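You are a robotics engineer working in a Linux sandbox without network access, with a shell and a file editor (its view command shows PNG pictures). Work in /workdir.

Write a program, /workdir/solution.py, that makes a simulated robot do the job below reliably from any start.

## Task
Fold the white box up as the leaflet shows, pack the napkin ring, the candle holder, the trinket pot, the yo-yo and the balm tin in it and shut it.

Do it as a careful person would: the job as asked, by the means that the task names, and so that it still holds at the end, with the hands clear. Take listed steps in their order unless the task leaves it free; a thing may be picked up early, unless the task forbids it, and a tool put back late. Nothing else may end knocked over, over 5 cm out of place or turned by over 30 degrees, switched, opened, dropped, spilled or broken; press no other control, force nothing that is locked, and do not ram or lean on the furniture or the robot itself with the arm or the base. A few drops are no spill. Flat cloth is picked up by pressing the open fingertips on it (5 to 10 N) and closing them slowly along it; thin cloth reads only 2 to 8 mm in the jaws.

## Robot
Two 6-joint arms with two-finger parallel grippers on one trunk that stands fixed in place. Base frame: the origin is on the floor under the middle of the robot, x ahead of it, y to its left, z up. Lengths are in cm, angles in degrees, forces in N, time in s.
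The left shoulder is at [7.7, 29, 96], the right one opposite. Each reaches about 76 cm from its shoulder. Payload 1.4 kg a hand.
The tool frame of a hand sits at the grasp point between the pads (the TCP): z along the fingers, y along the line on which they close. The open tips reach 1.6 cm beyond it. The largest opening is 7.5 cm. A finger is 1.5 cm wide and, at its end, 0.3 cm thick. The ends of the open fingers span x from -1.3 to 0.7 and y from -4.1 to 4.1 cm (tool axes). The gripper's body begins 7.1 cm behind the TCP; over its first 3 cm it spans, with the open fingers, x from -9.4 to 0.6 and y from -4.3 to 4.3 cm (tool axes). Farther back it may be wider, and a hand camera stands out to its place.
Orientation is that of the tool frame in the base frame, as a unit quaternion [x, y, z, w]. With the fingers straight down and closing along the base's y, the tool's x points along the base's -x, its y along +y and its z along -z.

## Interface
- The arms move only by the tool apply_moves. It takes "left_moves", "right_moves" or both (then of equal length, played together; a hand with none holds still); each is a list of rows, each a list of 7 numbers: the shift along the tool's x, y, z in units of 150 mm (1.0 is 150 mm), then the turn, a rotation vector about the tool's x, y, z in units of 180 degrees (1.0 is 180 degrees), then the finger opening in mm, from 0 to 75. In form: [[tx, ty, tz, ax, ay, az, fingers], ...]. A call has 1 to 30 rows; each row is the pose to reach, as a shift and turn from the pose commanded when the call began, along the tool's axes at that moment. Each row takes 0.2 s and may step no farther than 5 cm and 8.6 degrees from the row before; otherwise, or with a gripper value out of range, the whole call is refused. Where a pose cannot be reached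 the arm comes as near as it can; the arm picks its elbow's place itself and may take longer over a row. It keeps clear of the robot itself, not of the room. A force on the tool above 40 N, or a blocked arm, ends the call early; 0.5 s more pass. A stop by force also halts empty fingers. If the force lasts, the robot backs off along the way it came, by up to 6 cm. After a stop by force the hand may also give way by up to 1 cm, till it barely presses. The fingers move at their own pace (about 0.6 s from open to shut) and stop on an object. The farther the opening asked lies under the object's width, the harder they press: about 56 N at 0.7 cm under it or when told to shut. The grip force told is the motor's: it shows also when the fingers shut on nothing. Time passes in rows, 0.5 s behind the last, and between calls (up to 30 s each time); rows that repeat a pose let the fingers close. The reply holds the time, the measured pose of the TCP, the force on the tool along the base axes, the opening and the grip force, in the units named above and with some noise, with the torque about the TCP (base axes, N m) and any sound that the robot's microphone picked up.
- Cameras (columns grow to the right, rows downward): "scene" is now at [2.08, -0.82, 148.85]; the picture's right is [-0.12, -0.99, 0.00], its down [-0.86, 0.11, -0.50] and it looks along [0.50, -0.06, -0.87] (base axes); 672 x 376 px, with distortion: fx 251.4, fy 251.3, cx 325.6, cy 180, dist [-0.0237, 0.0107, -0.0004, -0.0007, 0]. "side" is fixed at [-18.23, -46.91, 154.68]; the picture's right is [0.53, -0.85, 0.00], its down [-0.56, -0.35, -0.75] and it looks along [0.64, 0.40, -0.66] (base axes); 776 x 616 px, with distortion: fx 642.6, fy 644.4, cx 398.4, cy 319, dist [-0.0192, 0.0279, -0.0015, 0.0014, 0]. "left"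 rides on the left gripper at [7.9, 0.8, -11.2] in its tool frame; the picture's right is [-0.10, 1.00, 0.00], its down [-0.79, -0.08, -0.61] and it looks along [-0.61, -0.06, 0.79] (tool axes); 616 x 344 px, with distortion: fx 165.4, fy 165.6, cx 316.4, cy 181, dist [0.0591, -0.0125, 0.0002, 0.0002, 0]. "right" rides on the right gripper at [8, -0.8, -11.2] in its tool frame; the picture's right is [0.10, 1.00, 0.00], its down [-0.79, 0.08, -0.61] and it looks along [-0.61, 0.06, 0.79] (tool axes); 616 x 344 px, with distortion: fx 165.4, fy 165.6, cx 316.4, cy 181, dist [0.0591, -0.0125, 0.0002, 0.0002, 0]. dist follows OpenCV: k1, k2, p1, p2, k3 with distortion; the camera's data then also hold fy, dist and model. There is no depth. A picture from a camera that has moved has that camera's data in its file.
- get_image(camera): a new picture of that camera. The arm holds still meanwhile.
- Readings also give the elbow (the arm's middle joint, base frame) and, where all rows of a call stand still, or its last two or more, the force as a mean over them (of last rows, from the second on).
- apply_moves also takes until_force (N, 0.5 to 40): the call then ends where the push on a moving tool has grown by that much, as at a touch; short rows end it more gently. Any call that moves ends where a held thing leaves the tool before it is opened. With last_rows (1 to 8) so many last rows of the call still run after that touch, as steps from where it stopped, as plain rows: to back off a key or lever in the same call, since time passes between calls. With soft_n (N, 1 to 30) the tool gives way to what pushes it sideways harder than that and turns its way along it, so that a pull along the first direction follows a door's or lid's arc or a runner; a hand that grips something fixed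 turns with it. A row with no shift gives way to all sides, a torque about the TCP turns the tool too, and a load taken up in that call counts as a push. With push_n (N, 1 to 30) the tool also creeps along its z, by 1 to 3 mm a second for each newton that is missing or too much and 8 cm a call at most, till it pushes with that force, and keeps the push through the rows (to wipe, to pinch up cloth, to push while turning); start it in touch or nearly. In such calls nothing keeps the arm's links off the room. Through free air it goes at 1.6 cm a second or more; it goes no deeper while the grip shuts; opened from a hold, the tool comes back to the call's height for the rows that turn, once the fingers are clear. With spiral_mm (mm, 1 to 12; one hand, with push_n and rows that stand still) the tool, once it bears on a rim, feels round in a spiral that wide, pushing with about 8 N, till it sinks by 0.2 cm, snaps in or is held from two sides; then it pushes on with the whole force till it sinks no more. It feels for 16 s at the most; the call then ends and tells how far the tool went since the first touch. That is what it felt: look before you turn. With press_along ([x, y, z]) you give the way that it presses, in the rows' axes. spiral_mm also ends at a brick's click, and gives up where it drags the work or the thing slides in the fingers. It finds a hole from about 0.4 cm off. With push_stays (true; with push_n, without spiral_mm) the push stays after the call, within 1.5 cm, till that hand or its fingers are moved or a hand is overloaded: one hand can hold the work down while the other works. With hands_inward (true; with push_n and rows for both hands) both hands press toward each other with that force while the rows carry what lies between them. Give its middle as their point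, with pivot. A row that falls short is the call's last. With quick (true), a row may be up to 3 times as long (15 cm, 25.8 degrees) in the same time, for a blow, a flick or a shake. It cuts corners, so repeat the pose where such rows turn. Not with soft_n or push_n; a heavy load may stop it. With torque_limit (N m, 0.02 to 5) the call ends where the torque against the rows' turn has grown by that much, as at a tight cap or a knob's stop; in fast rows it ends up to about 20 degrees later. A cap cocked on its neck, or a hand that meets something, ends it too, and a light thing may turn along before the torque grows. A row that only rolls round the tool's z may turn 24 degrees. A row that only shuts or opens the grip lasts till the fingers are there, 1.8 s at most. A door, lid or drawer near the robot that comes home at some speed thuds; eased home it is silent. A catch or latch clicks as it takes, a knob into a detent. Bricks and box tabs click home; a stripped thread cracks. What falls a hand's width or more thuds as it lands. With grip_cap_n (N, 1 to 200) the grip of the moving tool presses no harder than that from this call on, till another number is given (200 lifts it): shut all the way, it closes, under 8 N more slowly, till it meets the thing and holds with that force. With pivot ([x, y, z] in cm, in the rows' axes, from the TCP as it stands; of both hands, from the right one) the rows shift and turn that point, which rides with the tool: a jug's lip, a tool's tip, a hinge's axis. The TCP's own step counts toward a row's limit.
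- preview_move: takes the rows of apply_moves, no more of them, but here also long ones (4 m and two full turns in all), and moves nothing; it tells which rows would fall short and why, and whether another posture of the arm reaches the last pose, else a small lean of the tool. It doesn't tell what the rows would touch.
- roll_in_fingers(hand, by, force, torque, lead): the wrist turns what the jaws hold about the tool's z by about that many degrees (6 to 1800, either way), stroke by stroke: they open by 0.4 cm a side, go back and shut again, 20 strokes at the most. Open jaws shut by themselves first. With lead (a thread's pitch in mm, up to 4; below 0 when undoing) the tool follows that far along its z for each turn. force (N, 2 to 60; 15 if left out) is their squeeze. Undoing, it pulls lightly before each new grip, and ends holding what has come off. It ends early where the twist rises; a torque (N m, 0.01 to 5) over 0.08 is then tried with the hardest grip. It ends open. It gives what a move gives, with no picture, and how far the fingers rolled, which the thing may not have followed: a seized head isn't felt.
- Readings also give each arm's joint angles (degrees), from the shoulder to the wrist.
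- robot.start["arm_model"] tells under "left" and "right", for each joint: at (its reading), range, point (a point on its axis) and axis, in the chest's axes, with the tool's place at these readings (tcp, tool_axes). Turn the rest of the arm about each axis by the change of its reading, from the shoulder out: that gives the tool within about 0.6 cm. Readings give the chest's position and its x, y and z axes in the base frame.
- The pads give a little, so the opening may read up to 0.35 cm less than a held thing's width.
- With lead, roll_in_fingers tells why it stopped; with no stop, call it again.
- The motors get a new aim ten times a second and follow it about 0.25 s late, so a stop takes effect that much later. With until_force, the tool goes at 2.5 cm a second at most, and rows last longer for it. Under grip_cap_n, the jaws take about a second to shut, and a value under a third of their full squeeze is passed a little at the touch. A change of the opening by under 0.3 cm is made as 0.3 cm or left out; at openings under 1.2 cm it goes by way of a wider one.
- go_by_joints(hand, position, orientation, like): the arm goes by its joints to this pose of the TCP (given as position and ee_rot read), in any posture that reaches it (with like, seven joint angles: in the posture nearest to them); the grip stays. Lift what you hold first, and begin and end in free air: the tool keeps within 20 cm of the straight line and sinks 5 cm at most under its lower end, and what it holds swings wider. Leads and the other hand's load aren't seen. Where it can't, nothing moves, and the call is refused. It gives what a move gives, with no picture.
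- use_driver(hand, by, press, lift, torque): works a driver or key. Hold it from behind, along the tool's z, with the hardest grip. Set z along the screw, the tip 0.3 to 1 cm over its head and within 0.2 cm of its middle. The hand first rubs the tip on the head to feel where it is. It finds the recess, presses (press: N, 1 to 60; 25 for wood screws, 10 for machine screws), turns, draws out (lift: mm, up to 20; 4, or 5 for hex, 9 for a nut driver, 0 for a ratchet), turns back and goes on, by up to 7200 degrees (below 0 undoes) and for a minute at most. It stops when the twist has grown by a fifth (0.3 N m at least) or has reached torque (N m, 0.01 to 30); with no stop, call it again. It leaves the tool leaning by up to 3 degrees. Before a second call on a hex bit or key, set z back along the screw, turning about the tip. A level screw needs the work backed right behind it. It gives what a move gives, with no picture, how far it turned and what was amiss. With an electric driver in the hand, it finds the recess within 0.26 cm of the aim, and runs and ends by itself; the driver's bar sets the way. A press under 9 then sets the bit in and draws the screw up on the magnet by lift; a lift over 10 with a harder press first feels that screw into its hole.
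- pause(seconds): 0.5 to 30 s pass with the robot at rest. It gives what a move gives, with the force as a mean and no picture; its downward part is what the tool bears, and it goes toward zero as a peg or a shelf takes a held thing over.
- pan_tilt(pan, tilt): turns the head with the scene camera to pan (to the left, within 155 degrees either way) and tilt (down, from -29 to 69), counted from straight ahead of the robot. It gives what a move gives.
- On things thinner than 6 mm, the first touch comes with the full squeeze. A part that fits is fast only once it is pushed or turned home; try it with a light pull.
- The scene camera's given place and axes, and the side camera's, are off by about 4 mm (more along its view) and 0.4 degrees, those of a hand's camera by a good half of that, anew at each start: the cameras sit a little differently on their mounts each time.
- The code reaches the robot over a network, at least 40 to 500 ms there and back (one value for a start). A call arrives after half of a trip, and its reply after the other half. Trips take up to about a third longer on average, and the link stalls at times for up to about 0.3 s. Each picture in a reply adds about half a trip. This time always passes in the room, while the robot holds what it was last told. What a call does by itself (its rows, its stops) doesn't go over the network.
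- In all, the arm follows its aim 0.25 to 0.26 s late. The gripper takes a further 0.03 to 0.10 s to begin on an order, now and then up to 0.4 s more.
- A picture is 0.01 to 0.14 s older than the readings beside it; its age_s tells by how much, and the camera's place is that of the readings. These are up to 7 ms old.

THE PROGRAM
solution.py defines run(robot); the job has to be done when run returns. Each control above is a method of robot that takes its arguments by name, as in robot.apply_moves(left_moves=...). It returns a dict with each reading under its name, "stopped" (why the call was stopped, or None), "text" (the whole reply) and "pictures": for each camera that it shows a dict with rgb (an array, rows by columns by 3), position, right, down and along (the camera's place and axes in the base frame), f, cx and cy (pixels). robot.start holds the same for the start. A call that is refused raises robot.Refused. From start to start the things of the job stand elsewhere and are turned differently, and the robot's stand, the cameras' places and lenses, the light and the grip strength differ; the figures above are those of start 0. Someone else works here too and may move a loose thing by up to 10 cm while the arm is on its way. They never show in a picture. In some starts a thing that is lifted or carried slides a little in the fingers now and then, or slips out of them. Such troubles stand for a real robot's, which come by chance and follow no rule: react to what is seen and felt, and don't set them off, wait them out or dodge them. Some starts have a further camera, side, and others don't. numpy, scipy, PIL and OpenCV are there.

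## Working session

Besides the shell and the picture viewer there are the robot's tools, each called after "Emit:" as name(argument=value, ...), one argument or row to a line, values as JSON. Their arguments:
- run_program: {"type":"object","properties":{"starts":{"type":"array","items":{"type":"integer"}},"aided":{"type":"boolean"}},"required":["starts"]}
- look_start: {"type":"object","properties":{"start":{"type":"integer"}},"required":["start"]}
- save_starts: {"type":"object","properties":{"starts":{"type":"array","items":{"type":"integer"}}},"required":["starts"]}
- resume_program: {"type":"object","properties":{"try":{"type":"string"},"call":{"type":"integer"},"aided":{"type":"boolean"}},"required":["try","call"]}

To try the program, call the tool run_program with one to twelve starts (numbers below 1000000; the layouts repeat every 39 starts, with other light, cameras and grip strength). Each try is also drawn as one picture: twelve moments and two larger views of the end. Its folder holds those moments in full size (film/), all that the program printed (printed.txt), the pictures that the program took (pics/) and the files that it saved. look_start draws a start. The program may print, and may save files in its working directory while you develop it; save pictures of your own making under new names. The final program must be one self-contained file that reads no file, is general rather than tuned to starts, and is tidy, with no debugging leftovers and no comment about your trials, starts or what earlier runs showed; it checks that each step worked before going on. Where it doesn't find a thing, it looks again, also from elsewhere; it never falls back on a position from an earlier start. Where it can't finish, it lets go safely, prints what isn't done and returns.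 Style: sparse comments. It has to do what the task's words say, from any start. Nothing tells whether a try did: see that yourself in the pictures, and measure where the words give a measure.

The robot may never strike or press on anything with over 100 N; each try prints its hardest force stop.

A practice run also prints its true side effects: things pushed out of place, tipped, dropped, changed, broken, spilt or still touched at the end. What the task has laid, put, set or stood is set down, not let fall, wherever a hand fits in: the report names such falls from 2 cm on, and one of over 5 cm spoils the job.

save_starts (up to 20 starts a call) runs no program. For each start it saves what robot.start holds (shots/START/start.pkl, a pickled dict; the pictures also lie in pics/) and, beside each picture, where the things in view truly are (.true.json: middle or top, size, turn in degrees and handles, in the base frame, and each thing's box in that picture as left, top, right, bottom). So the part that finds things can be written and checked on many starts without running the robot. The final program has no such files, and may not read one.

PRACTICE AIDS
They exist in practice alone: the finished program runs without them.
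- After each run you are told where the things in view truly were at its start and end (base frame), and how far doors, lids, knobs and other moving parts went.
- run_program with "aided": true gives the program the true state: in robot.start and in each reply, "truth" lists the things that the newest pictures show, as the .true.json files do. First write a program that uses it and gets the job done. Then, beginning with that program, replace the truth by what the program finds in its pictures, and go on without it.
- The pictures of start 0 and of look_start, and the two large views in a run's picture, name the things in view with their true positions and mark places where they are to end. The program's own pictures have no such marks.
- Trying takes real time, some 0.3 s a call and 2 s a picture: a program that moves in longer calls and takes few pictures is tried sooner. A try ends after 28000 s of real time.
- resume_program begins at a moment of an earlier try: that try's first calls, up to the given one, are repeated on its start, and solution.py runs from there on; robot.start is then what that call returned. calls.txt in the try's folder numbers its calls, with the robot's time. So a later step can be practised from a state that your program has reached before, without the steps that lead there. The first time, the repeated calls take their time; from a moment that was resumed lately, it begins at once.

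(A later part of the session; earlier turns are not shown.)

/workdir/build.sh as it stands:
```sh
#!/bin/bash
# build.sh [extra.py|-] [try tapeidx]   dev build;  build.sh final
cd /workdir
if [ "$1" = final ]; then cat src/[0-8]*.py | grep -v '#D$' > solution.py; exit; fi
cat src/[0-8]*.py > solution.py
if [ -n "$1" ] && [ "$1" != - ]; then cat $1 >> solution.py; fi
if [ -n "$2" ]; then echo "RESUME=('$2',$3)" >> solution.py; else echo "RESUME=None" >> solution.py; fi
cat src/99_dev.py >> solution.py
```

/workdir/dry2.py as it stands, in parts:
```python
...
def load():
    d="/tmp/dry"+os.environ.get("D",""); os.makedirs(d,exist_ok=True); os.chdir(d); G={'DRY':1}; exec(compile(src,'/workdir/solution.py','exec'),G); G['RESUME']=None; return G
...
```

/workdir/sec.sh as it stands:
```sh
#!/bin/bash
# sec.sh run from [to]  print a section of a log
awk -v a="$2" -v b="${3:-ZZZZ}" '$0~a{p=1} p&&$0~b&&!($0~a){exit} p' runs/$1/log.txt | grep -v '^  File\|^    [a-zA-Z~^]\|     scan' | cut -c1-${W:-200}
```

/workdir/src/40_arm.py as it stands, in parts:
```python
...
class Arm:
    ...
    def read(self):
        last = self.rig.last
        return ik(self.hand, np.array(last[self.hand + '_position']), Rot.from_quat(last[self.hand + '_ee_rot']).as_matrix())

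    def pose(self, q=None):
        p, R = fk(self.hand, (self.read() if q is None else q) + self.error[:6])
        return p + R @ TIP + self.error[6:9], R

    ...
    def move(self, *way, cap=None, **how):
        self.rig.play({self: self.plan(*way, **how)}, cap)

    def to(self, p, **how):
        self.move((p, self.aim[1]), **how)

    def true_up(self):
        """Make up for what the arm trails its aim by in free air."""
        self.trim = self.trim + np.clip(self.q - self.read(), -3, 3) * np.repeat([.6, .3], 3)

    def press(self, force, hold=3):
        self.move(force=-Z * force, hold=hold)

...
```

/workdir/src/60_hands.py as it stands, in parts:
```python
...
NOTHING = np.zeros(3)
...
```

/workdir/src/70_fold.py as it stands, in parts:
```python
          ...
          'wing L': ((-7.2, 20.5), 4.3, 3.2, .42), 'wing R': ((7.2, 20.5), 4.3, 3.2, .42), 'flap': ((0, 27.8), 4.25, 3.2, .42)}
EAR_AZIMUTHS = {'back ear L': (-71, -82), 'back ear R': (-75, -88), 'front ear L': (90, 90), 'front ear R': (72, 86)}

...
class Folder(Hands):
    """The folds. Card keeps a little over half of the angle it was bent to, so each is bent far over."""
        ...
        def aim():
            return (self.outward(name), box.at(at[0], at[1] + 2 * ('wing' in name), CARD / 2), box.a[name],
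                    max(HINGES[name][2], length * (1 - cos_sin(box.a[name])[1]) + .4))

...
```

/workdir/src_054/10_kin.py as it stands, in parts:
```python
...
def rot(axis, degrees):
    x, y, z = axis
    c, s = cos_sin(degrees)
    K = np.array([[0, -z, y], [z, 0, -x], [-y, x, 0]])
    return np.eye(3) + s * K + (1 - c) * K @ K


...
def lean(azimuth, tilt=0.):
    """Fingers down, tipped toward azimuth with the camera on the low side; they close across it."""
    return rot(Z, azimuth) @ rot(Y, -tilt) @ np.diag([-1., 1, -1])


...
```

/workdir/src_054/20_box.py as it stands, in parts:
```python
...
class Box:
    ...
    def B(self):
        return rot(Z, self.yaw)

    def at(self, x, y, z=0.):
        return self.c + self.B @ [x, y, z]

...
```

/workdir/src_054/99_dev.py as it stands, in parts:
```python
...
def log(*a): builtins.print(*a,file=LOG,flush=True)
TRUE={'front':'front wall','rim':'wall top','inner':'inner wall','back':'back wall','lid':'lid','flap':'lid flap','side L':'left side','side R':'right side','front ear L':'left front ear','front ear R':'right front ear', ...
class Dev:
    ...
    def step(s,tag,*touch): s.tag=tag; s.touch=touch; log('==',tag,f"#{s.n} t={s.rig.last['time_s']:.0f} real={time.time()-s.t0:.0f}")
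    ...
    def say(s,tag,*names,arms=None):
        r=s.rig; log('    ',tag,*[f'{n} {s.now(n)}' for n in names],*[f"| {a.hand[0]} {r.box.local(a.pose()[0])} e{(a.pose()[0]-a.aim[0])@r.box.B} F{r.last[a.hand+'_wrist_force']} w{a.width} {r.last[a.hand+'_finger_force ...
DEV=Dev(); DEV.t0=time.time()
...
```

View /workdir/v/a.png

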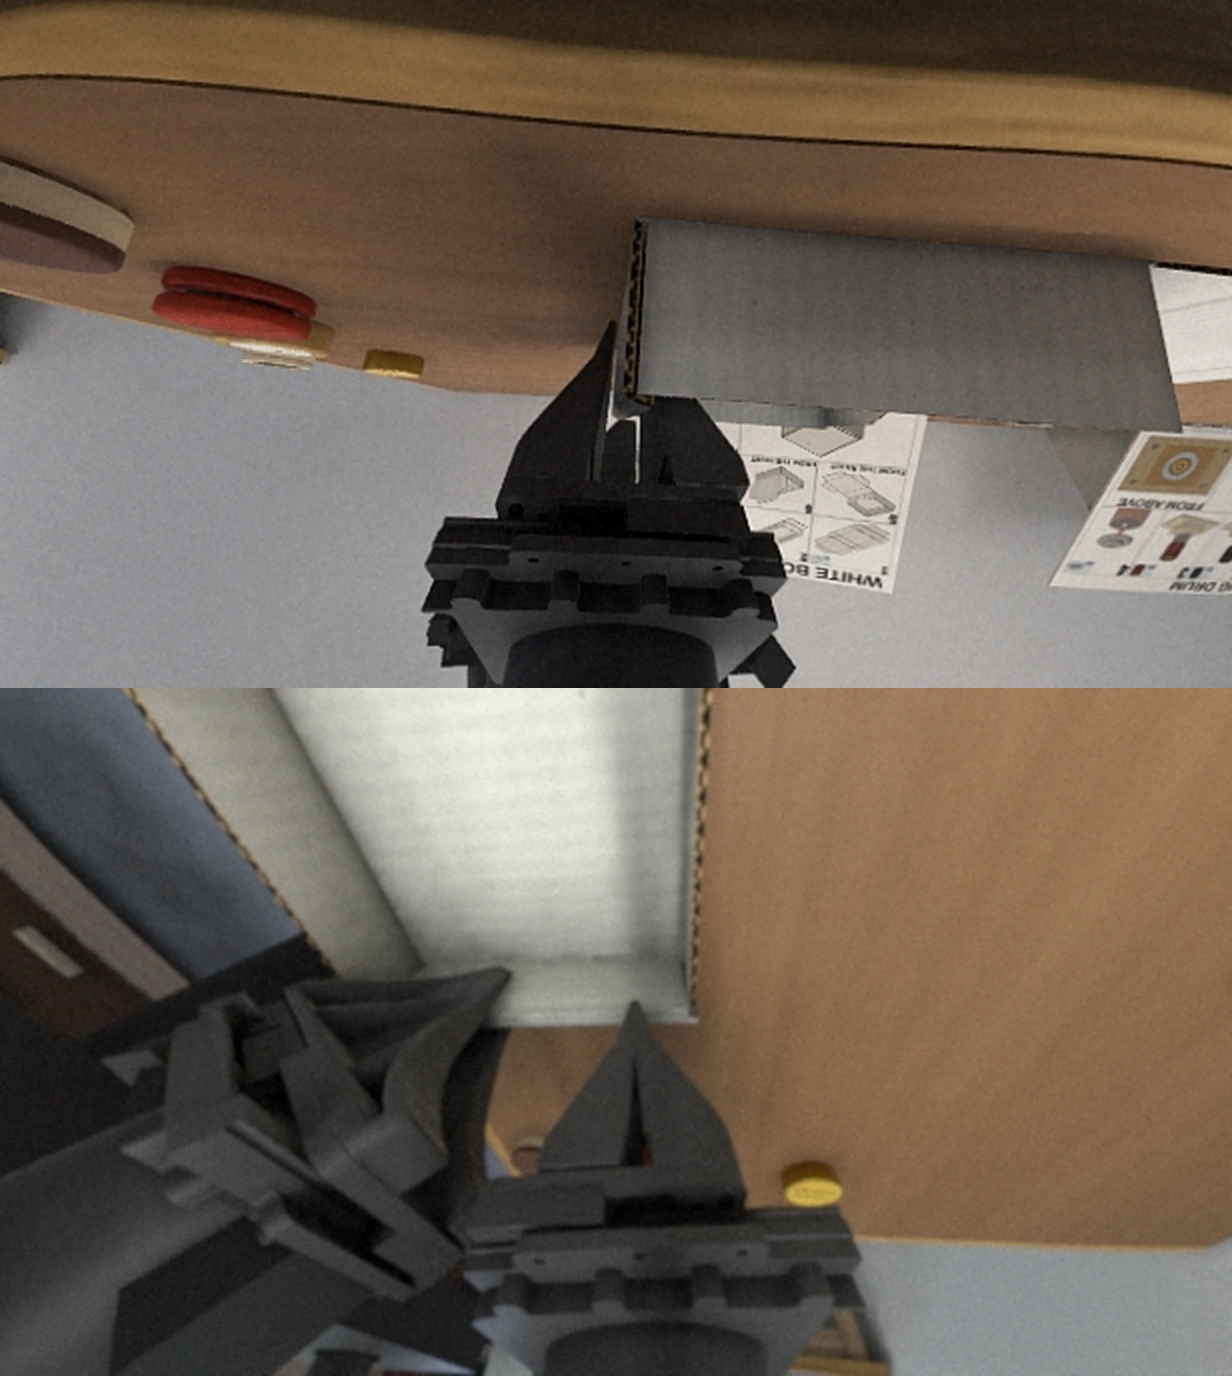

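```bash
cd /workdir; cat > tq.py <<'E'
import pickle,sys,re
run=sys.argv[1]; a,b=int(sys.argv[2]),int(sys.argv[3]); names=sys.argv[4:]
t=pickle.load(open(f'/workdir/runs/{run}/tape.pkl','rb'))
for i in range(a,min(b,len(t))):
    T={x['name'].replace('white box ',''):x for x in t[i][2].get('truth') or []}
    print(i,t[i][0][:5],*[f"{n}={T[n]['now'] if n in T else '-'}" for n in names],t[i][2].get('heard') or '')
E
for r in 055_start5 055_start35 055_start12 054_start0 054_start28; do n=$(grep -m1 '== seat' runs/$r/log.txt | sed 's/.*#\([0-9]*\).*/\1/'); echo "## $r $n"; python3 tq.py $r $((n-9)) $((n+13)) 'left side' 'right side' 'wall top' 'inner wall' 'left front ear' 'right front ear' | sed 's/left side/sL/; s/right side/sR/; s/wall top/rim/; s/inner wall/in/; s/left front ear/eL/; s/right front ear/eR/' | awk 'NR==1||NR>=8'; done
```

```text
## 055_start5 356
347 get_i sL=91.9 sR=91.9 rim=0.7 in=17.5 eL=87.7 eR=88.5 
354 apply sL=91.8 sR=- rim=11.8 in=93.4 eL=90.0 eR=90.0 
355 apply sL=91.8 sR=- rim=9.5 in=124.3 eL=89.6 eR=89.6 
356 apply sL=91.8 sR=- rim=15.0 in=138.8 eL=90.1 eR=90.1 
357 apply sL=91.9 sR=- rim=33.3 in=131.1 eL=90.1 eR=90.1 
358 apply sL=91.9 sR=- rim=33.6 in=130.9 eL=90.1 eR=90.1 
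359 apply sL=91.9 sR=91.9 rim=34.6 in=130.4 eL=90.1 eR=90.1 
360 apply sL=91.9 sR=91.9 rim=35.0 in=130.2 eL=90.1 eR=90.1 
361 apply sL=91.7 sR=91.7 rim=65.1 in=105.8 eL=89.9 eR=89.9 
362 apply sL=91.7 sR=91.7 rim=67.1 in=104.9 eL=89.8 eR=89.8 
363 apply sL=91.7 sR=91.7 rim=67.4 in=104.3 eL=89.7 eR=89.7 
364 apply sL=91.7 sR=91.7 rim=67.7 in=112.2 eL=89.7 eR=89.7 
365 apply sL=91.7 sR=91.7 rim=67.8 in=112.1 eL=89.7 eR=89.7 
366 apply sL=91.7 sR=91.7 rim=69.6 in=107.0 eL=89.6 eR=89.6 
367 apply sL=91.7 sR=91.7 rim=69.6 in=107.0 eL=89.6 eR=89.6 
368 apply sL=91.7 sR=91.7 rim=69.5 in=110.5 eL=89.6 eR=89.6 
## 055_start35 593
584 get_i sL=91.9 sR=91.8 rim=0.7 in=17.1 eL=87.8 eR=88.5 
591 apply sL=91.9 sR=- rim=12.2 in=94.2 eL=90.0 eR=90.0 
592 apply sL=91.9 sR=- rim=10.7 in=122.3 eL=90.0 eR=90.0 
593 apply sL=91.9 sR=- rim=14.5 in=138.9 eL=90.1 eR=90.1 
594 apply sL=91.9 sR=- rim=33.4 in=131.3 eL=90.1 eR=90.1 
595 apply sL=- sR=91.7 rim=34.3 in=130.9 eL=90.1 eR=90.1 
596 apply sL=91.9 sR=91.7 rim=36.1 in=129.9 eL=90.1 eR=90.1 
597 apply sL=91.9 sR=91.7 rim=36.8 in=129.6 eL=90.1 eR=90.1 
598 apply sL=91.7 sR=91.7 rim=65.0 in=106.0 eL=89.9 eR=89.9 
599 apply sL=91.7 sR=91.7 rim=66.6 in=104.7 eL=89.9 eR=89.9 
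600 apply sL=91.7 sR=91.7 rim=66.7 in=104.6 eL=89.7 eR=89.7 
601 apply sL=91.7 sR=91.7 rim=66.6 in=113.3 eL=89.7 eR=89.7 
602 apply sL=91.7 sR=91.7 rim=67.0 in=112.9 eL=89.7 eR=89.7 
603 apply sL=91.7 sR=91.7 rim=69.7 in=105.0 eL=89.6 eR=89.6 
604 apply sL=91.7 sR=91.7 rim=69.7 in=104.8 eL=89.6 eR=89.6 
605 apply sL=91.7 sR=91.7 rim=69.0 in=111.0 eL=89.6 eR=89.6 
## 055_start12 411
402 get_i sL=91.6 sR=90.8 rim=0.5 in=28.6 eL=88.0 eR=88.0 
409 apply sL=91.5 sR=- rim=12.1 in=92.4 eL=89.9 eR=89.9 
410 apply sL=91.5 sR=- rim=10.6 in=120.7 eL=90.0 eR=90.0 
411 apply sL=91.5 sR=- rim=14.5 in=138.9 eL=90.1 eR=90.1 
412 apply sL=- sR=90.7 rim=39.5 in=128.5 eL=90.1 eR=90.1 
413 apply sL=- sR=90.7 rim=40.1 in=128.3 eL=90.1 eR=90.1 
414 apply sL=- sR=90.7 rim=40.6 in=128.0 eL=90.1 eR=90.1 
415 apply sL=91.6 sR=90.7 rim=41.8 in=127.4 eL=90.1 eR=90.1 
416 apply sL=91.6 sR=90.7 rim=42.5 in=127.1 eL=90.1 eR=90.1 
417 apply sL=91.5 sR=90.7 rim=69.0 in=106.8 eL=90.0 eR=90.0 
418 apply sL=91.5 sR=90.7 rim=68.7 in=107.0 eL=90.0 eR=90.0 
419 apply sL=91.5 sR=90.7 rim=68.4 in=111.5 eL=90.0 eR=90.0 
420 apply sL=91.5 sR=90.6 rim=87.4 in=93.1 eL=90.0 eR=90.0 click, click
421 apply sL=91.5 sR=90.6 rim=88.6 in=91.9 eL=90.0 eR=90.0 
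422 apply sL=91.5 sR=90.6 rim=87.4 in=91.8 eL=89.9 eR=89.9 
423 apply sL=91.5 sR=90.6 rim=87.3 in=91.8 eL=89.6 eR=89.6 
## 054_start0 396
387 get_i sL=91.9 sR=89.2 rim=-0.3 in=18.0 eL=87.5 eR=89.3 
394 apply sL=91.3 sR=- rim=12.3 in=90.6 eL=89.9 eR=90.0 
395 apply sL=91.3 sR=- rim=9.0 in=121.3 eL=89.6 eR=89.5 
396 apply sL=91.3 sR=- rim=14.8 in=138.1 eL=90.0 eR=89.9 
397 apply sL=- sR=89.9 rim=28.3 in=133.0 eL=90.1 eR=90.0 
398 apply sL=- sR=90.0 rim=29.7 in=132.5 eL=90.1 eR=90.0 
399 apply sL=91.3 sR=90.1 rim=31.1 in=131.9 eL=90.1 eR=90.0 
400 apply sL=91.3 sR=90.3 rim=32.2 in=131.4 eL=90.1 eR=90.1 
401 apply sL=91.3 sR=90.3 rim=32.6 in=131.2 eL=90.1 eR=90.1 
402 apply sL=91.3 sR=90.4 rim=42.1 in=129.7 eL=90.2 eR=90.1 
403 apply sL=91.4 sR=90.2 rim=64.8 in=106.4 eL=90.0 eR=90.0 
404 apply sL=91.4 sR=90.2 rim=64.6 in=106.5 eL=90.0 eR=90.0 
405 apply sL=91.3 sR=90.0 rim=66.9 in=113.0 eL=89.9 eR=89.9 
406 apply sL=91.3 sR=90.0 rim=81.3 in=99.1 eL=89.6 eR=89.6 click, click
407 apply sL=91.3 sR=90.0 rim=89.1 in=91.4 eL=90.0 eR=90.0 
408 apply sL=91.3 sR=90.0 rim=88.1 in=91.1 eL=89.6 eR=89.6 
## 054_start28 358
349 get_i sL=91.9 sR=89.4 rim=-0.5 in=18.4 eL=86.8 eR=89.4 
356 apply sL=90.2 sR=- rim=11.6 in=91.8 eL=89.8 eR=89.9 
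357 apply sL=90.2 sR=- rim=10.2 in=120.3 eL=90.0 eR=90.0 
358 apply sL=- sR=89.6 rim=14.3 in=138.3 eL=90.0 eR=89.9 
359 apply sL=- sR=89.9 rim=30.9 in=131.9 eL=90.1 eR=90.0 
360 apply sL=- sR=90.0 rim=33.1 in=130.8 eL=90.1 eR=90.0 
361 apply sL=90.3 sR=90.0 rim=33.5 in=130.6 eL=90.1 eR=90.0 
362 apply sL=90.3 sR=90.2 rim=34.1 in=130.4 eL=90.1 eR=90.1 
363 apply sL=90.3 sR=90.3 rim=35.0 in=130.0 eL=90.1 eR=90.1 
364 apply sL=90.4 sR=90.2 rim=70.0 in=102.7 eL=90.0 eR=90.0 
365 apply sL=90.4 sR=90.2 rim=70.9 in=100.8 eL=90.0 eR=90.0 
366 apply sL=90.4 sR=90.0 rim=70.9 in=100.7 eL=89.9 eR=89.9 
367 apply sL=90.4 sR=90.0 rim=69.7 in=110.4 eL=89.8 eR=89.8 
368 apply sL=90.4 sR=90.0 rim=69.8 in=110.3 eL=89.8 eR=89.8 
369 apply sL=90.4 sR=89.9 rim=69.7 in=110.3 eL=89.8 eR=89.8 
370 apply sL=90.4 sR=89.9 rim=90.9 in=89.6 eL=90.0 eR=90.0 click, click
```

```bash
cd /workdir; for r in 055_start5 055_start35 055_start12 054_start0 054_start28; do echo "## $r"; awk '/== sweep side/,/== front/' runs/$r/log.txt | grep -E '==|look|pinch| est 1[5-9]' | grep -v 'steady' | sed 's/ real=.*//; s/look.*err[^|]*//; s/| [lr] \[.*//' | grep -v '^ *#[0-9]* *$' | awk '{printf "%s;", $0} END{print ""}' | sed 's/  */ /g; s/front ear/fe/g; s/back ear/be/g; s/side /s/g' | cut -c1-1500; done
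```

```text
## 055_start5
== sweep sL #223 t=366; poor look ('left',) 0.94 16 [0.08 0.21 2. ]; #226 | sL 17 (17.1); 160 est 153 f 11.6 sL 152.0 ; 162 est 158 f 11.7 sL 158.1 ; 162 est 157 f 15.7 sL 158.4 ; 162 est 157 f 19.7 sL 159.3 ; 162 est 156 f 23.7 sL 159.4 ; 162 est 156 f 27.7 sL 159.9 ; 162 est 156 f 31.7 sL 160.7 ; #250 | sL 94 (94.0) | fe L -42 (-41.1) | be L -41 (-41.1);== sweep sR #258 t=416; poor look ('left',) 0.98 52 [0.04 0.1 0.4 ]; #261 | sR 27 (30.7); 162 est 151 f 10.2 sR 148.8 ; 162 est 155 f 14.2 sR 154.0 ; 162 est 159 f 18.2 sR 159.1 ; 162 est 160 f 22.2 sR 160.4 ; #282 | sR 92 (91.6) | fe R -38 (-37.4) | be R -37 (-37.4);== ear be L #290 t=460; #292 | be L -40 (-41.1); pinch be L 163.9 sL 85.6 ; #301 | be L 84 (87.5);== ear be R #302 t=482; #304 | be R -36 (-37.4); pinch be R 165.4 sR 86.3 ; #313 | be R 87 (88.1);== ear fe L #321 t=513; #323 | fe L -41 (-41.0); pinch fe L 163.9 sL 88.0 ; #332 | fe L 82 (87.8);== ear fe R #333 t=535; #335 | fe R -36 (-37.2); pinch fe R 165.8 sR 87.7 ; #344 | fe R 86 (88.5);== front #345 t=558;
## 055_start35
== sweep sL #460 t=674; poor look ('left',) 0.95 20 [0.06 0.2 1. ]; #463 | sL 18 (18.8); 161 est 156 f 11.6 sL 153.6 ; 162 est 159 f 11.7 sL 156.9 ; 162 est 159 f 15.7 sL 158.0 ; 162 est 158 f 19.7 sL 158.4 ; 162 est 157 f 23.7 sL 158.6 ; 162 est 157 f 27.7 sL 159.4 ; 162 est 157 f 31.7 sL 160.0 ; #487 | sL 93 (93.5) | fe L -40 (-39.6) | be L -39 (-39.6);== sweep sR #495 t=721; poor look ('left',) 0.98 55 [0.02 0.05 0.17]; #498 | sR 31 (32.6); 162 est 155 f 19.7 sR 152.3 ; 162 est 158 f 23.7 sR 159.3 ; 162 est 160 f 27.7 sR 160.1 ; #519 | sR 91 (90.8) | fe R -37 (-37.0) | be R -37 (-37.0);== ear be L #527 t=764; #529 | be L -39 (-39.5); pinch be L 164.0 sL 86.1 ; #538 | be L 83 (87.2);== ear be R #539 t=785; #541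 | be R -37 (-37.0); pinch be R 167.1 sR 85.7 ; #550 | be R 86 (87.9);== ear fe L #558 t=814; #560 | fe L -39 (-39.5); pinch fe L 165.2 sL 88.6 ; #569 | fe L 84 (87.9);== ear fe R #570 t=836; #572 | fe R -36 (-36.9); pinch fe R 165.5 sR 89.3 ; #581 | fe R 85 (88.5);== front #582 t=857;
## 055_start12
== sweep sL #267 t=430; poor look ('left',) 0.97 36 [0.06 0.16 0.66]; #270 | sL 22 (22.9); 162 est 160 f 11.7 sL 160.5 ; #288 | sL 84 (84.6) | fe L -35 (-36.0) | be L -35 (-36.0);== sweep sL #289 t=460; poor look ('left',) 0.97 28 [0.07 0.17 0.95]; #292 | sL 84 (84.6) | fe L -36 (-36.0) | be L -36 (-36.0); 152 est 155 f 8.2 sL 155.9 ; 165 est 164 f 8.9 sL 161.9 ; #305 | sL 90 (90.7) | fe L -39 (-39.3) | be L -39 (-39.3);== sweep sR #313 t=492; poor look ('left',) 0.98 53 [0.02 0.04 0.16]; #316 | sR 29 (30.2); 162 est 151 f 11.7 sR 147.1 ; 162 est 152 f 15.7 sR 148.7 ; 162 est 156 f 19.7 sR 154.5 ; 162 est 161 f 23.7 sR 160.0 ; #337 | sR 90 (89.9) | fe R -34 (-35.9) | be R -36 (-35.9);== ear be L #345 t=535; #347 | be L -39 (-39.3); pinch be L 164.9 sL 89.1 ; #356 | be L 83 (87.2);== ear be R #357 t=556; #359 | be R -36 (-35.9); pinch be R 165.9 sR 84.0 ; #368 | be R 87 (88.4);== ear fe L #376 t=585; #378 | fe L -38 (-39.2); pinch fe L 163.8 sL 87.3 ; #387 | fe L 84 (88.1);== ear fe R #388 t=606; #390 | fe R -35 (-35.7); pinch fe R 165.8 sR 88.7 ; #399 | fe R 86 (88.0);== front #400 t=627;
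## 054_start0
== sweep sL #240 t=356; poor look ('left',) 0.95 20 [0.08 0.25 1.15]; #243 | sL 25 (24.7); 155 est 153 f 11.3 sL 154.8 ; 158 est 155 f 11.5 sL 158.3 ; #261 | sL 86 (85.6) | fe L -32 (-32.3) | be L -32 (-32.3);== sweep sL #262 t=386; poor look ('left',) 0.97 28 [0.07 0.19 0.86]; #265 | sL 85 (85.6) | fe L -32 (-32.3) | be L -31 (-32.3); 154 est 156 f 8.3 sL 158.1 ; 163 est 161 f 8.7 sL 161.8 ; #278 | sL 91 (91.3) | fe L -37 (-38.1) | be L -37 (-38.1);== drag 39.2 18.0 #278 t=406;== sweep sR #299 t=443; poor look ('left',) 0.98 58 [0.02 0.04 0.13]; #302 | sR 28 (29.3); 158 est 151 f 15.5 sR 147.7 ; 158 est 152 f 19.5 sR 151.2 ; 158 est 158 f 23.5 sR 159.3 ; #322 | sR 88 (88.3) | fe R -34 (-34.0) | be R -34 (-34.0);== ear be L #330 t=484; #332 | be L -38 (-38.0); pinch be L 163.5 sL 89.0 ; #341 | be L 83 (86.9);== ear be R #342 t=505; #344 | be R -34 (-33.9); pinch be R 166.1 sR 82.4 ; #353 | be R 87 (88.2);== ear fe L #361 t=534; #363 | fe L -37 (-38.0); pinch fe L 163.3 sL 88.5 ; #372 | fe L 84 (87.6);== ear fe R #373 t=555; #375 | fe R -33 (-33.8); pinch fe R 167.9 sR 88.5 ; #384 | fe R 87 (89.3);== front #385 t=576;
## 054_start28
== sweep sL #170 t=287; poor look ('left',) 0.95 18 [0.09 0.2 1.59]; #173 | sL 18 (18.0); 158 est 158 f 11.5 sL 158.3 ; #191 | sL 84 (84.2) | fe L -31 (-32.4) | be L -32 (-32.4);== sweep sL #192 t=321; poor look ('left',) 0.96 26 [0.07 0.18 1.03]; #195 | sL 84 (84.2) | fe L -32 (-32.4) | be L -36 (-32.4); 153 est 155 f 8.2 sL 157.2 ; 163 est 161 f 8.7 sL 161.7 ; #208 | sL 91 (91.0) | fe L -38 (-38.4) | be L -38 (-38.4);== sweep sR #216 t=356; poor look ('left',) 0.98 53 [0.02 0.06 0.19]; #219 | sR 29 (31.6); 158 est 150 f 15.5 sR 148.4 ; 158 est 155 f 19.5 sR 155.5 ; #238 | sR 89 (88.6) | fe R -32 (-32.6) | be R -32 (-32.6);== drag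 39.6 18.0 #238 t=389;== ear be L #292 t=477; #294 | be L -38 (-38.3); pinch be L 165.7 sL 88.9 ; #303 | be L 84 (89.2);== ear be R #304 t=500; #306 | be R -32 (-32.5); pinch be R 167.6 sR 83.5 ; #315 | be R 88 (89.6);== ear fe L #323 t=532; #325 | fe L -38 (-38.2); pinch fe L 163.1 sL 87.0 ; #334 | fe L 83 (86.9);== ear fe R #335 t=554; #337 | fe R -32 (-32.4); pinch fe R 166.3 sR 88.4 ; #346 | fe R 88 (89.5);== front #347 t=577;
```

```bash
cd /workdir; cat > x3.py <<'E'
def seat_tabs(self):
        left, right, box, x, R = self.left, self.right, self.box, -2.3, rot(Y, 4) @ lean(-90, 4)
        DEV.step('seat', 'front', 'rim', 'inner', 'front ear L', 'front ear R')
        def S(t):
            DEV.say(t, 'front', 'rim', 'inner','side L','side R')
            if 'click' in self.heard: raise RuntimeError('done')
        self.heard = ''
        right.to(box.at(x, -7.4, 2.5), grip=14, hold=5, cap=200)
        left.move(force=NOTHING, hold=1)
        left.move(*((box.at(*p), left.aim[1]) for p in ((1.2, 5.3, 5), (4, 7.5, 8.5), (7, 5, 9.5))),
                  box.pose(7, 4, 9.5, R), box.pose(5.6, -6.9, 7.2, R), hold=2)
        left.true_up()
        left.to(box.at(5.6, -6.9, 5.6), step=.3)
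        left.press(26, hold=4); S('press')
        for F in (30,30):
            left.press(3, hold=2)
            right.to(box.at(x, -7.6, 2.2), grip=8.5, hold=6); S('close')
            left.press(F, hold=4); S(f'press {F}')
            right.move(grip=12.5, hold=6); S('ease')
        right.move(grip=8.5, hold=6); S('close under load')
        right.move(grip=12.5, hold=6); S('ease')
        right.to(box.at(x, -7.0, 2.2), hold=4); S('R in')
        right.to(box.at(x, -8.2, 2.2), hold=4); S('R out')
        right.to(box.at(x, -7.6, 2.2), hold=4); S('R mid')
        left.move(force=box.B@[0,8,-28],hold=4); S('L in')
        left.move(force=box.B@[0,-8,-28],hold=4); S('L out')
        left.press(3, hold=2)
        left.move(box.pose(5.6, -6.9, 7.2, R),box.pose(6.2,-4,7.2,R),box.pose(6.2,-4,4.3,R),step=.7,hold=1)
        right.move(grip=14, hold=6); S('free')
        left.move(box.pose(7.6,-4,4.3,R),step=.3,hold=3); S('side out')
        left.move(box.pose(6.2,-4,4.3,R),box.pose(6.2,-4,7.2,R),box.pose(5.6, -7.1, 7.2, R),step=.7,hold=1); S('back')
        left.to(box.at(5.6, -7.1, 5.6), step=.3)
        for F in (30,30):
            left.press(3, hold=2)
            right.to(box.at(x, -7.6, 2.2), grip=8.5, hold=6); S('close')
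            left.press(F, hold=4); S(f'press {F}')
            right.move(grip=12.5, hold=6); S('ease')
        raise RuntimeError('done')
Folder.seat_tabs=seat_tabs
E
./build.sh x3.py 055_start5 356
```

```text
(no output)
```

Emit:
resume_program(
  try="055_start5",
  call=356,
  aided=true,
)

```text
start 5: the program ran to its end; ended at 669 s after 39 calls; force stops 0; side effects: gift box front is still touched; gift box inner is still touched; picture: runs/057_start5/film.png
truly, at the start (base frame, cm): white box middle [45.5, 24.2, 74.1], turned -16.0 degrees; napkin ring middle [59.8, 0.5, 75.0], turned 16.0 degrees; white box inside top [45.5, 24.4, 74.3], turned -16.0 degrees; candle holder middle [48.1, -11.8, 75.0], turned -8.0 degrees; trinket pot middle [36.4, -3.1, 75.1], turned -11.0 degrees; yo-yo middle [47.8, 0.9, 75.1], turned -77.0 degrees; balm tin middle [58.9, -11.1, 74.9], turned -9.0 degrees; white box left front ear middle [32.8, 17.0, 74.1], turned to -0.0 degrees (shut 90.0, open 0.0); white box wall top middle [41.8, 11.4, 74.1], turned to -0.0 degrees (shut 90.0, open 0.0); white box inner wall middle [41.0, 8.7, 74.1], turned to -0.0 degrees (shut 90.0, open 0.0); white box front wall middle [42.6, 14.2, 74.1], turned to -0.0 degrees (shut 90.0, open 0.0); white box left side middle [35.6, 27.1, 74.1], turned to -0.0 degrees (shut 90.0, open 0.0); white box right front ear middle [52.4, 11.3, 74.1], turned to -0.0 degrees (shut 90.0, open 0.0); white box left back ear middle [38.5, 37.1, 74.1], turned to 0.0 degrees (shut 90.0, open 0.0); white box right side middle [55.3, 21.4, 74.1], turned to -0.0 degrees (shut 90.0, open 0.0); white box back wall middle [48.4, 34.3, 74.1], turned to -0.0 degrees (shut 90.0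, open 0.0)
truly, at the end (base frame, cm): white box middle [41.3, 19.1, 74.1], turned -5.0 degrees; napkin ring middle [56.7, -19.7, 75.0], turned -3.0 degrees; white box inside top [41.3, 19.3, 74.3], turned -5.0 degrees; candle holder middle [48.1, -11.8, 75.0], turned -8.0 degrees; trinket pot middle [34.0, -6.1, 75.1], turned -12.0 degrees; yo-yo middle [41.8, -7.4, 75.1], turned -82.0 degrees; balm tin middle [58.9, -11.1, 74.9], turned -9.0 degrees; white box left front ear middle [36.0, 12.0, 76.6], turned to 89.9 degrees (shut 90.0, open 0.0); white box inner wall middle [40.7, 12.0, 77.1], turned to 118.3 degrees (shut 90.0, open 0.0); white box front wall middle [40.6, 11.3, 76.7], turned to 90.4 degrees (shut 90.0, open 0.0); white box wall top middle [40.7, 11.6, 79.4], turned to 59.2 degrees (shut 90.0, open 0.0); white box right front ear middle [45.3, 11.2, 76.6], turned to 89.9 degrees (shut 90.0, open 0.0); white box right side middle [48.8, 18.5, 76.7], turned to 91.7 degrees (shut 90.0, open 0.0); white box left side middle [33.7, 19.7, 76.7], turned to 91.7 degrees (shut 90.0, open 0.0); white box right back ear middle [46.6, 26.4, 76.6], turned to 87.5 degrees (shut 90.0, open 0.0); white box left back ear middle [37.2, 27.2, 76.6], turned to 86.8 degrees (shut 90.0, open 0.0)
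truly, parts that move: white box left front ear turns from 90 (shut) to 0 (open) degrees: -0 at the start, -0 to 90.1 on the way, 89.9 at the end; white box wall top turns from 90 (shut) to 0 (open) degrees: -0 at the start, -0 to 63.8 on the way, 59.2 at the end; white box inner wall turns from 90 (shut) to 0 (open) degrees: -0 at the start, -0 to 138.8 on the way, 118.3 at the end; white box front wall turns from 90 (shut) to 0 (open) degrees: -0 at the start, -0 to 90.6 on the way, 90.4 at the end; white box left side turns from 90 (shut) to 0 (open) degrees: -0 at the start, -0 to 91.9 on the way, 91.7 at the end; white box right front ear turns from 90 (shut) to 0 (open) degrees: -0 at the start, -0 to 90.1 on the way, 89.9 at the end; white box left back ear turns from 90 (shut) to 0 (open) degrees: 0 at the start, 0 to 87.3 on the way, 86.8 at the end; white box right side turns from 90 (shut) to 0 (open) degrees: -0 at the start, -0 to 91.9 on the way, 91.7 at the end
CRASH
```

```bash
cd /workdir; W=230 ./sec.sh 057_start5 '== seat' | head -40
```

```text
== seat #356 t=582 real=20
  !! stopped in row 5 (right hand): the held thing left the tool; the commanded pose is now the measured one
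     press front 90.4 rim 51.1 inner 121.8 side L 91.8 side R 91.7 | l [ 4.85 -6.41  4.46] e[-0.75  0.49 -1.14] F[0.3, 0.6, 13.5] w0.0 40.1 | r [-1.6  -7.41  2.96] e[ 0.7  -0.01  0.46] F[0.6, -0.1, 2.1] w1.22 1.7 
     close front 90.6 rim 54.3 inner 122.8 side L 91.8 side R 91.8 | l [ 5.36 -6.69  5.04] e[-0.24  0.21 -0.56] F[-3.5, 2.5, 0.1] w0.0 40.5 | r [-1.53 -7.57  2.82] e[0.77 0.03 0.62] F[0.1, 1.3, 5.3] w0.95 12.5 
  !! stopped in row 4 (right hand): the held thing left the tool; the commanded pose is now the measured one
     press 30 front 90.3 rim 63.7 inner 116.0 side L 91.7 side R 91.7 | l [ 5.09 -6.29  4.23] e[-0.51  0.61 -1.37] F[4.3, -0.2, 15.9] w0.0 39.9 | r [-1.74 -7.57  2.5 ] e[0.56 0.03 0.3 ] F[-2.9, -6.2, 3.7] w0.92 3.7 
     ease front 89.8 rim 63.8 inner 111.5 side L 91.7 side R 91.7 | l [ 5.01 -6.35  4.11] e[-0.59  0.55 -1.49] F[2.9, 0.5, 11.9] w0.0 39.9 | r [-1.79 -7.56  2.44] e[0.51 0.04 0.24] F[-3.8, -6.4, 2.6] w1.22 0.8 
  !! stopped in row 4 (right hand): the held thing left the tool; the commanded pose is now the measured one
     close front 90.6 rim 58.0 inner 121.3 side L 91.7 side R 91.7 | l [ 5.39 -6.74  5.08] e[-0.21  0.16 -0.52] F[0.7, -0.6, -1.3] w0.0 39.6 | r [-1.72 -7.76  2.46] e[ 0.58 -0.16  0.26] F[1.4, 0.7, 1.5] w0.82 41.1 
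     press 30 front 90.5 rim 58.3 inner 121.1 side L 91.7 side R 91.7 | l [ 5.05 -6.64  4.41] e[-0.55  0.26 -1.19] F[-2.0, 2.8, 12.8] w0.0 40.1 | r [-1.73 -7.74  2.45] e[ 0.57 -0.14  0.25] F[1.0, 1.8, 2.0] w0.82 40.9 
     ease front 90.3 rim 55.4 inner 119.3 side L 91.7 side R 91.7 | l [ 4.89 -6.63  4.11] e[-0.71  0.27 -1.49] F[-0.4, 2.1, 7.5] w0.0 40.2 | r [-1.86 -7.74  2.33] e[ 0.44 -0.14  0.13] F[-0.1, -0.5, 2.5] w1.26 1.2 
  !! stopped in row 4 (right hand): the held thing left the tool; the commanded pose is now the measured one
     close under load front 90.5 rim 58.6 inner 120.8 side L 91.8 side R 91.8 | l [ 4.91 -6.58  4.06] e[-0.69  0.32 -1.54] F[5.5, 0.2, 10.2] w0.0 40.1 | r [-1.89 -7.86  2.34] e[ 0.41 -0.26  0.14] F[-3.6, -6.2, 2.4] w0.85 40.5 
     ease front 90.5 rim 52.7 inner 121.9 side L 91.7 side R 91.7 | l [ 4.68 -6.68  3.82] e[-0.92  0.22 -1.78] F[0.1, 1.7, 5.8] w0.0 39.8 | r [-1.85 -7.88  2.36] e[ 0.45 -0.28  0.16] F[-0.5, -2.3, 0.3] w1.26 1.7 
     R in front 90.5 rim 52.9 inner 122.0 side L 91.7 side R 91.7 | l [ 4.67 -6.65  3.82] e[-0.93  0.25 -1.78] F[1.0, 1.6, 5.8] w0.0 40.3 | r [-2.   -7.63  2.34] e[ 0.3  -0.63  0.14] F[-2.5, -9.5, 2.8] w1.29 3.0 
  !! stopped in row 4 (right hand): the held thing left the tool; the commanded pose is now the measured one
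     R out front 90.5 rim 53.5 inner 121.4 side L 91.7 side R 91.7 | l [ 4.63 -6.77  3.82] e[-0.97  0.13 -1.78] F[0.7, 0.7, 6.2] w0.0 40.0 | r [-1.86 -8.07  2.27] e[0.44 0.13 0.07] F[-1.0, -3.6, -1.5] w1.26 1.7 
     R mid front 90.4 rim 53.8 inner 121.2 side L 91.7 side R 91.7 | l [ 4.62 -6.76  3.81] e[-0.98  0.14 -1.79] F[0.2, 1.6, 7.3] w0.0 40.6 | r [-2.09 -7.91  2.22] e[ 0.21 -0.31  0.02] F[-1.6, -7.4, 1.6] w1.26 1.5 
     L in front 90.4 rim 54.2 inner 120.7 side L 91.7 side R 91.7 | l [ 4.76 -5.61  3.81] e[-0.84  1.29 -1.79] F[0.1, -0.9, 0.9] w0.0 40.0 | r [-2.1  -7.88  2.23] e[ 0.2  -0.28  0.03] F[-2.8, -6.1, 1.7] w1.26 2.1 
     L out front 90.5 rim 54.2 inner 121.8 side L 91.7 side R 91.7 | l [ 4.61 -7.61  3.85] e[-0.99 -0.71 -1.75] F[-1.8, 5.4, 1.2] w0.0 39.8 | r [-2.11 -8.08  2.22] e[ 0.19 -0.48  0.02] F[-2.8, -6.8, 2.7] w1.33 4.2 
     free front 90.5 rim 54.1 inner 121.4 side L 91.7 side R 91.7 | l [ 6.2  -4.13  4.  ] e[-0.   -0.13 -0.3 ] F[-2.4, -0.8, 1.2] w0.0 39.6 | r [-2.09 -7.93  2.24] e[ 0.21 -0.33  0.04] F[-1.0, -3.4, 1.6] w1.29 2.5 
     side out front 90.5 rim 54.1 inner 121.4 side L 91.7 side R 91.7 | l [ 7.53 -4.16  4.24] e[-0.07 -0.16 -0.06] F[-6.1, 2.5, 0.7] w0.0 40.1 | r [-2.09 -7.92  2.23] e[ 0.21 -0.32  0.03] F[-0.5, -3.3, 1.9] w1.29 2.4 
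     back front 90.5 rim 54.1 inner 121.4 side L 91.7 side R 91.7 | l [ 5.54 -7.31  7.1 ] e[-0.06 -0.21 -0.1 ] F[-4.5, 3.1, -0.2] w0.0 40.7 | r [-2.08 -7.91  2.23] e[ 0.22 -0.31  0.03] F[-2.0, -2.4, 2.8] w1.29 2.4 
     close front 90.5 rim 58.1 inner 120.8 side L 91.8 side R 91.8 | l [ 5.51 -7.22  5.38] e[-0.09 -0.12 -0.22] F[-2.2, 1.3, 2.1] w0.0 39.8 | r [-2.05 -7.9   2.21] e[ 0.25 -0.3   0.01] F[0.9, 2.6, 1.1] w0.92 8.2 
     press 30 front 90.5 rim 60.1 inner 119.3 side L 91.8 side R 91.8 | l [ 5.03 -6.79  4.34] e[-0.57  0.31 -1.26] F[1.2, 1.2, 13.4] w0.0 39.8 | r [-2.04 -7.89  2.2 ] e[ 0.26 -0.29 -0.  ] F[2.0, 4.3, 2.8] w0.88 8.0 
     ease front 90.2 rim 62.7 inner 115.2 side L 91.7 side R 91.7 | l [ 4.95 -6.79  4.19] e[-0.65  0.31 -1.41] F[-1.6, 3.6, 10.9] w0.0 40.2 | r [-2.1  -7.87  2.18] e[ 0.2  -0.27 -0.02] F[1.6, 2.4, 2.1] w1.05 0.5 
     close front 90.5 rim 58.9 inner 120.5 side L 91.8 side R 91.8 | l [ 5.48 -7.14  5.1 ] e[-0.12 -0.04 -0.5 ] F[1.5, 0.3, -1.8] w0.0 39.6 | r [-2.07 -7.87  2.16] e[ 0.23 -0.27 -0.04] F[1.5, 2.4, 1.3] w0.88 11.8 
     press 30 front 90.5 rim 59.6 inner 119.9 side L 91.8 side R 91.8 | l [ 5.15 -6.89  4.42] e[-0.45  0.21 -1.18] F[2.4, 0.3, 12.8] w0.0 39.7 | r [-2.06 -7.88  2.15] e[ 0.24 -0.28 -0.05] F[0.7, 2.0, 0.3] w0.88 12.1 
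     ease front 90.4 rim 59.2 inner 118.3 side L 91.7 side R 91.7 | l [ 4.97 -6.86  4.16] e[-0.63  0.24 -1.44] F[0.7, 1.6, 8.9] w0.0 40.2 | r [-2.12 -7.93  2.19] e[ 0.18 -0.33 -0.01] F[0.8, -0.9, 1.0] w1.09 1.3 
Traceback (most recent call last):
RuntimeError: done

END real 117 cpu 17
```

```bash
cd /workdir; python3 - <<'E'
s=open('x3.py').read()
s=s.replace('-6.9','-7.7')
i=s.index("        left.press(3, hold=2)\n        left.move(box.pose(5.6, -7.7, 7.2, R),box.pose(6.2")
s=s[:i]+"        raise RuntimeError('done')\nFolder.seat_tabs=seat_tabs\n"
open('x3.py','w').write(s)
E
./build.sh x3.py 055_start5 356
```

```text
(no output)
```

Emit:
resume_program(
  try="055_start5",
  call=356,
  aided=true,
)

```text
start 5: the program ran to its end; ended at 636 s after 21 calls; force stops 0; side effects: gift box roll is still touched; picture: runs/058_start5/film.png
truly, at the start (base frame, cm): white box middle [45.5, 24.2, 74.1], turned -16.0 degrees; napkin ring middle [59.8, 0.5, 75.0], turned 16.0 degrees; white box inside top [45.5, 24.4, 74.3], turned -16.0 degrees; candle holder middle [48.1, -11.8, 75.0], turned -8.0 degrees; trinket pot middle [36.4, -3.1, 75.1], turned -11.0 degrees; yo-yo middle [47.8, 0.9, 75.1], turned -77.0 degrees; balm tin middle [58.9, -11.1, 74.9], turned -9.0 degrees; white box left front ear middle [32.8, 17.0, 74.1], turned to -0.0 degrees (shut 90.0, open 0.0); white box wall top middle [41.8, 11.4, 74.1], turned to -0.0 degrees (shut 90.0, open 0.0); white box inner wall middle [41.0, 8.7, 74.1], turned to -0.0 degrees (shut 90.0, open 0.0); white box front wall middle [42.6, 14.2, 74.1], turned to -0.0 degrees (shut 90.0, open 0.0); white box left side middle [35.6, 27.1, 74.1], turned to -0.0 degrees (shut 90.0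, open 0.0); white box right front ear middle [52.4, 11.3, 74.1], turned to -0.0 degrees (shut 90.0, open 0.0); white box left back ear middle [38.5, 37.1, 74.1], turned to 0.0 degrees (shut 90.0, open 0.0); white box right side middle [55.3, 21.4, 74.1], turned to -0.0 degrees (shut 90.0, open 0.0); white box back wall middle [48.4, 34.3, 74.1], turned to -0.0 degrees (shut 90.0, open 0.0)
truly, at the end (base frame, cm): white box middle [41.1, 19.8, 74.1], turned -3.0 degrees; napkin ring middle [56.7, -19.7, 75.0], turned -3.0 degrees; white box inside top [41.1, 20.0, 74.3], turned -3.0 degrees; candle holder middle [48.1, -11.8, 75.0], turned -8.0 degrees; trinket pot middle [34.0, -6.1, 75.1], turned -12.0 degrees; yo-yo middle [41.8, -7.4, 75.1], turned -82.0 degrees; balm tin middle [58.9, -11.1, 74.9], turned -9.0 degrees; white box left front ear middle [36.1, 12.5, 76.6], turned to 89.6 degrees (shut 90.0, open 0.0); white box inner wall middle [40.8, 12.6, 77.0], turned to 108.4 degrees (shut 90.0, open 0.0); white box front wall middle [40.7, 11.9, 76.7], turned to 89.8 degrees (shut 90.0, open 0.0); white box wall top middle [40.8, 12.2, 79.4], turned to 69.8 degrees (shut 90.0, open 0.0); white box right front ear middle [45.4, 12.0, 76.6], turned to 89.6 degrees (shut 90.0, open 0.0); white box left side middle [33.6, 20.2, 76.7], turned to 91.7 degrees (shut 90.0, open 0.0); white box right side middle [48.7, 19.5, 76.7], turned to 91.7 degrees (shut 90.0, open 0.0); white box left back ear middle [36.8, 27.8, 76.6], turned to 87.2 degrees (shut 90.0, open 0.0); white box right back ear middle [46.2, 27.3, 76.6], turned to 88.0 degrees (shut 90.0, open 0.0)
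truly, parts that move: white box left front ear turns from 90 (shut) to 0 (open) degrees: -0 at the start, -0 to 90.1 on the way, 89.6 at the end; white box wall top turns from 90 (shut) to 0 (open) degrees: -0 at the start, -0 to 69.8 on the way, 69.8 at the end; white box inner wall turns from 90 (shut) to 0 (open) degrees: -0 at the start, -0 to 138.8 on the way, 108.4 at the end; white box front wall turns from 90 (shut) to 0 (open) degrees: -0 at the start, -0 to 90.6 on the way, 89.8 at the end; white box left side turns from 90 (shut) to 0 (open) degrees: -0 at the start, -0 to 91.9 on the way, 91.7 at the end; white box right front ear turns from 90 (shut) to 0 (open) degrees: -0 at the start, -0 to 90.1 on the way, 89.6 at the end; white box left back ear turns from 90 (shut) to 0 (open) degrees: 0 at the start, 0 to 87.3 on the way, 87.2 at the end; white box right side turns from 90 (shut) to 0 (open) degrees: -0 at the start, -0 to 91.9 on the way, 91.7 at the end
CRASH
```

```bash
cd /workdir; W=230 ./sec.sh 058_start5 '== seat' | head -40
```

```text
== seat #356 t=582 real=19
  !! stopped in row 5 (right hand): the held thing left the tool; the commanded pose is now the measured one
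     press front 90.4 rim 65.7 inner 108.8 side L 91.7 side R 91.7 | l [ 5.28 -7.52  5.04] e[-0.32  0.18 -0.56] F[0.0, -2.1, 25.2] w0.0 39.9 | r [-1.59 -7.4   2.96] e[0.71 0.   0.46] F[0.7, -2.4, 1.6] w1.22 0.5 
     close front 90.4 rim 65.1 inner 114.7 side L 91.7 side R 91.7 | l [ 5.52 -7.62  5.5 ] e[-0.08  0.08 -0.1 ] F[-4.1, 1.7, 8.4] w0.0 40.1 | r [-1.46 -7.56  2.84] e[0.84 0.04 0.64] F[0.0, 2.1, 6.7] w0.88 12.4 
     press 30 front 90.3 rim 66.4 inner 113.5 side L 91.7 side R 91.7 | l [ 5.22 -7.46  4.94] e[-0.38  0.24 -0.66] F[2.9, -2.8, 27.9] w0.0 40.3 | r [-1.45 -7.55  2.82] e[0.85 0.05 0.62] F[0.9, 1.9, 5.2] w0.88 11.7 
     ease front 90.0 rim 69.3 inner 105.5 side L 91.7 side R 91.7 | l [ 5.22 -7.47  4.93] e[-0.38  0.23 -0.67] F[0.8, -3.7, 28.2] w0.0 40.2 | r [-1.82 -7.38  2.4 ] e[0.48 0.22 0.2 ] F[0.8, 0.9, 0.8] w1.29 0.2 
     close front 90.0 rim 68.7 inner 111.3 side L 91.7 side R 91.7 | l [ 5.54 -7.57  5.45] e[-0.06  0.13 -0.15] F[-2.6, 0.0, 8.5] w0.0 40.1 | r [-1.9  -7.46  2.33] e[0.4  0.14 0.13] F[-2.6, -5.8, 0.1] w0.92 5.4 
     press 30 front 90.0 rim 69.0 inner 111.0 side L 91.7 side R 91.7 | l [ 5.24 -7.45  4.92] e[-0.36  0.25 -0.68] F[1.7, -3.3, 28.7] w0.0 39.8 | r [-1.9  -7.44  2.31] e[0.4  0.16 0.11] F[-2.4, -4.5, 0.4] w0.92 5.1 
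     ease front 89.8 rim 69.6 inner 107.9 side L 91.7 side R 91.7 | l [ 5.24 -7.45  4.92] e[-0.36  0.25 -0.68] F[0.1, -3.0, 28.3] w0.0 40.4 | r [-1.88 -7.46  2.15] e[ 0.42  0.14 -0.05] F[2.0, 4.3, -0.2] w1.22 0.2 
     close under load front 90.0 rim 69.8 inner 110.3 side L 91.7 side R 91.7 | l [ 5.24 -7.44  4.92] e[-0.36  0.26 -0.68] F[0.0, -2.5, 29.1] w0.0 40.0 | r [-1.93 -7.44  2.15] e[ 0.37  0.16 -0.05] F[0.6, 2.4, -0.2] w0.88 19.7 
     ease front 89.9 rim 69.5 inner 108.9 side L 91.7 side R 91.7 | l [ 5.24 -7.44  4.92] e[-0.36  0.26 -0.68] F[0.9, -2.5, 27.6] w0.0 40.0 | r [-1.99 -7.46  2.19] e[ 0.31  0.14 -0.01] F[-1.9, -3.8, -0.1] w1.29 0.1 
     R in front 89.8 rim 69.7 inner 108.6 side L 91.7 side R 91.7 | l [ 5.23 -7.43  4.92] e[-0.37  0.27 -0.68] F[0.1, -2.5, 28.5] w0.0 40.8 | r [-2.07 -7.19  2.22] e[ 0.23 -0.19  0.02] F[-3.6, -7.3, 1.2] w1.29 0.3 
     R out front 89.9 rim 69.6 inner 108.7 side L 91.7 side R 91.7 | l [ 5.23 -7.43  4.91] e[-0.37  0.27 -0.69] F[0.3, -2.3, 29.1] w0.0 39.8 | r [-2.06 -7.61  2.12] e[ 0.24  0.59 -0.08] F[2.2, 7.0, -2.4] w1.29 0.7 
     R mid front 89.8 rim 69.8 inner 108.5 side L 91.7 side R 91.7 | l [ 5.23 -7.43  4.91] e[-0.37  0.27 -0.69] F[0.8, -1.9, 27.9] w0.0 40.6 | r [-2.21 -7.41  2.24] e[0.09 0.19 0.04] F[-0.9, -0.5, 0.5] w1.29 0.0 
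     L in front 89.9 rim 69.8 inner 108.4 side L 91.7 side R 91.7 | l [ 5.26 -7.14  5.  ] e[-0.34  0.56 -0.6 ] F[1.1, -7.3, 27.5] w0.0 39.2 | r [-2.22 -7.42  2.22] e[0.08 0.18 0.02] F[-0.1, 0.4, 1.0] w1.29 0.1 
     L out front 89.8 rim 69.8 inner 108.4 side L 91.7 side R 91.7 | l [ 5.22 -7.83  5.03] e[-0.38 -0.13 -0.57] F[-0.6, 1.5, 25.9] w0.0 40.1 | r [-2.21 -7.43  2.21] e[0.09 0.17 0.01] F[0.2, -0.5, 1.1] w1.29 0.1 
Traceback (most recent call last):
RuntimeError: done

END real 84 cpu 16
```

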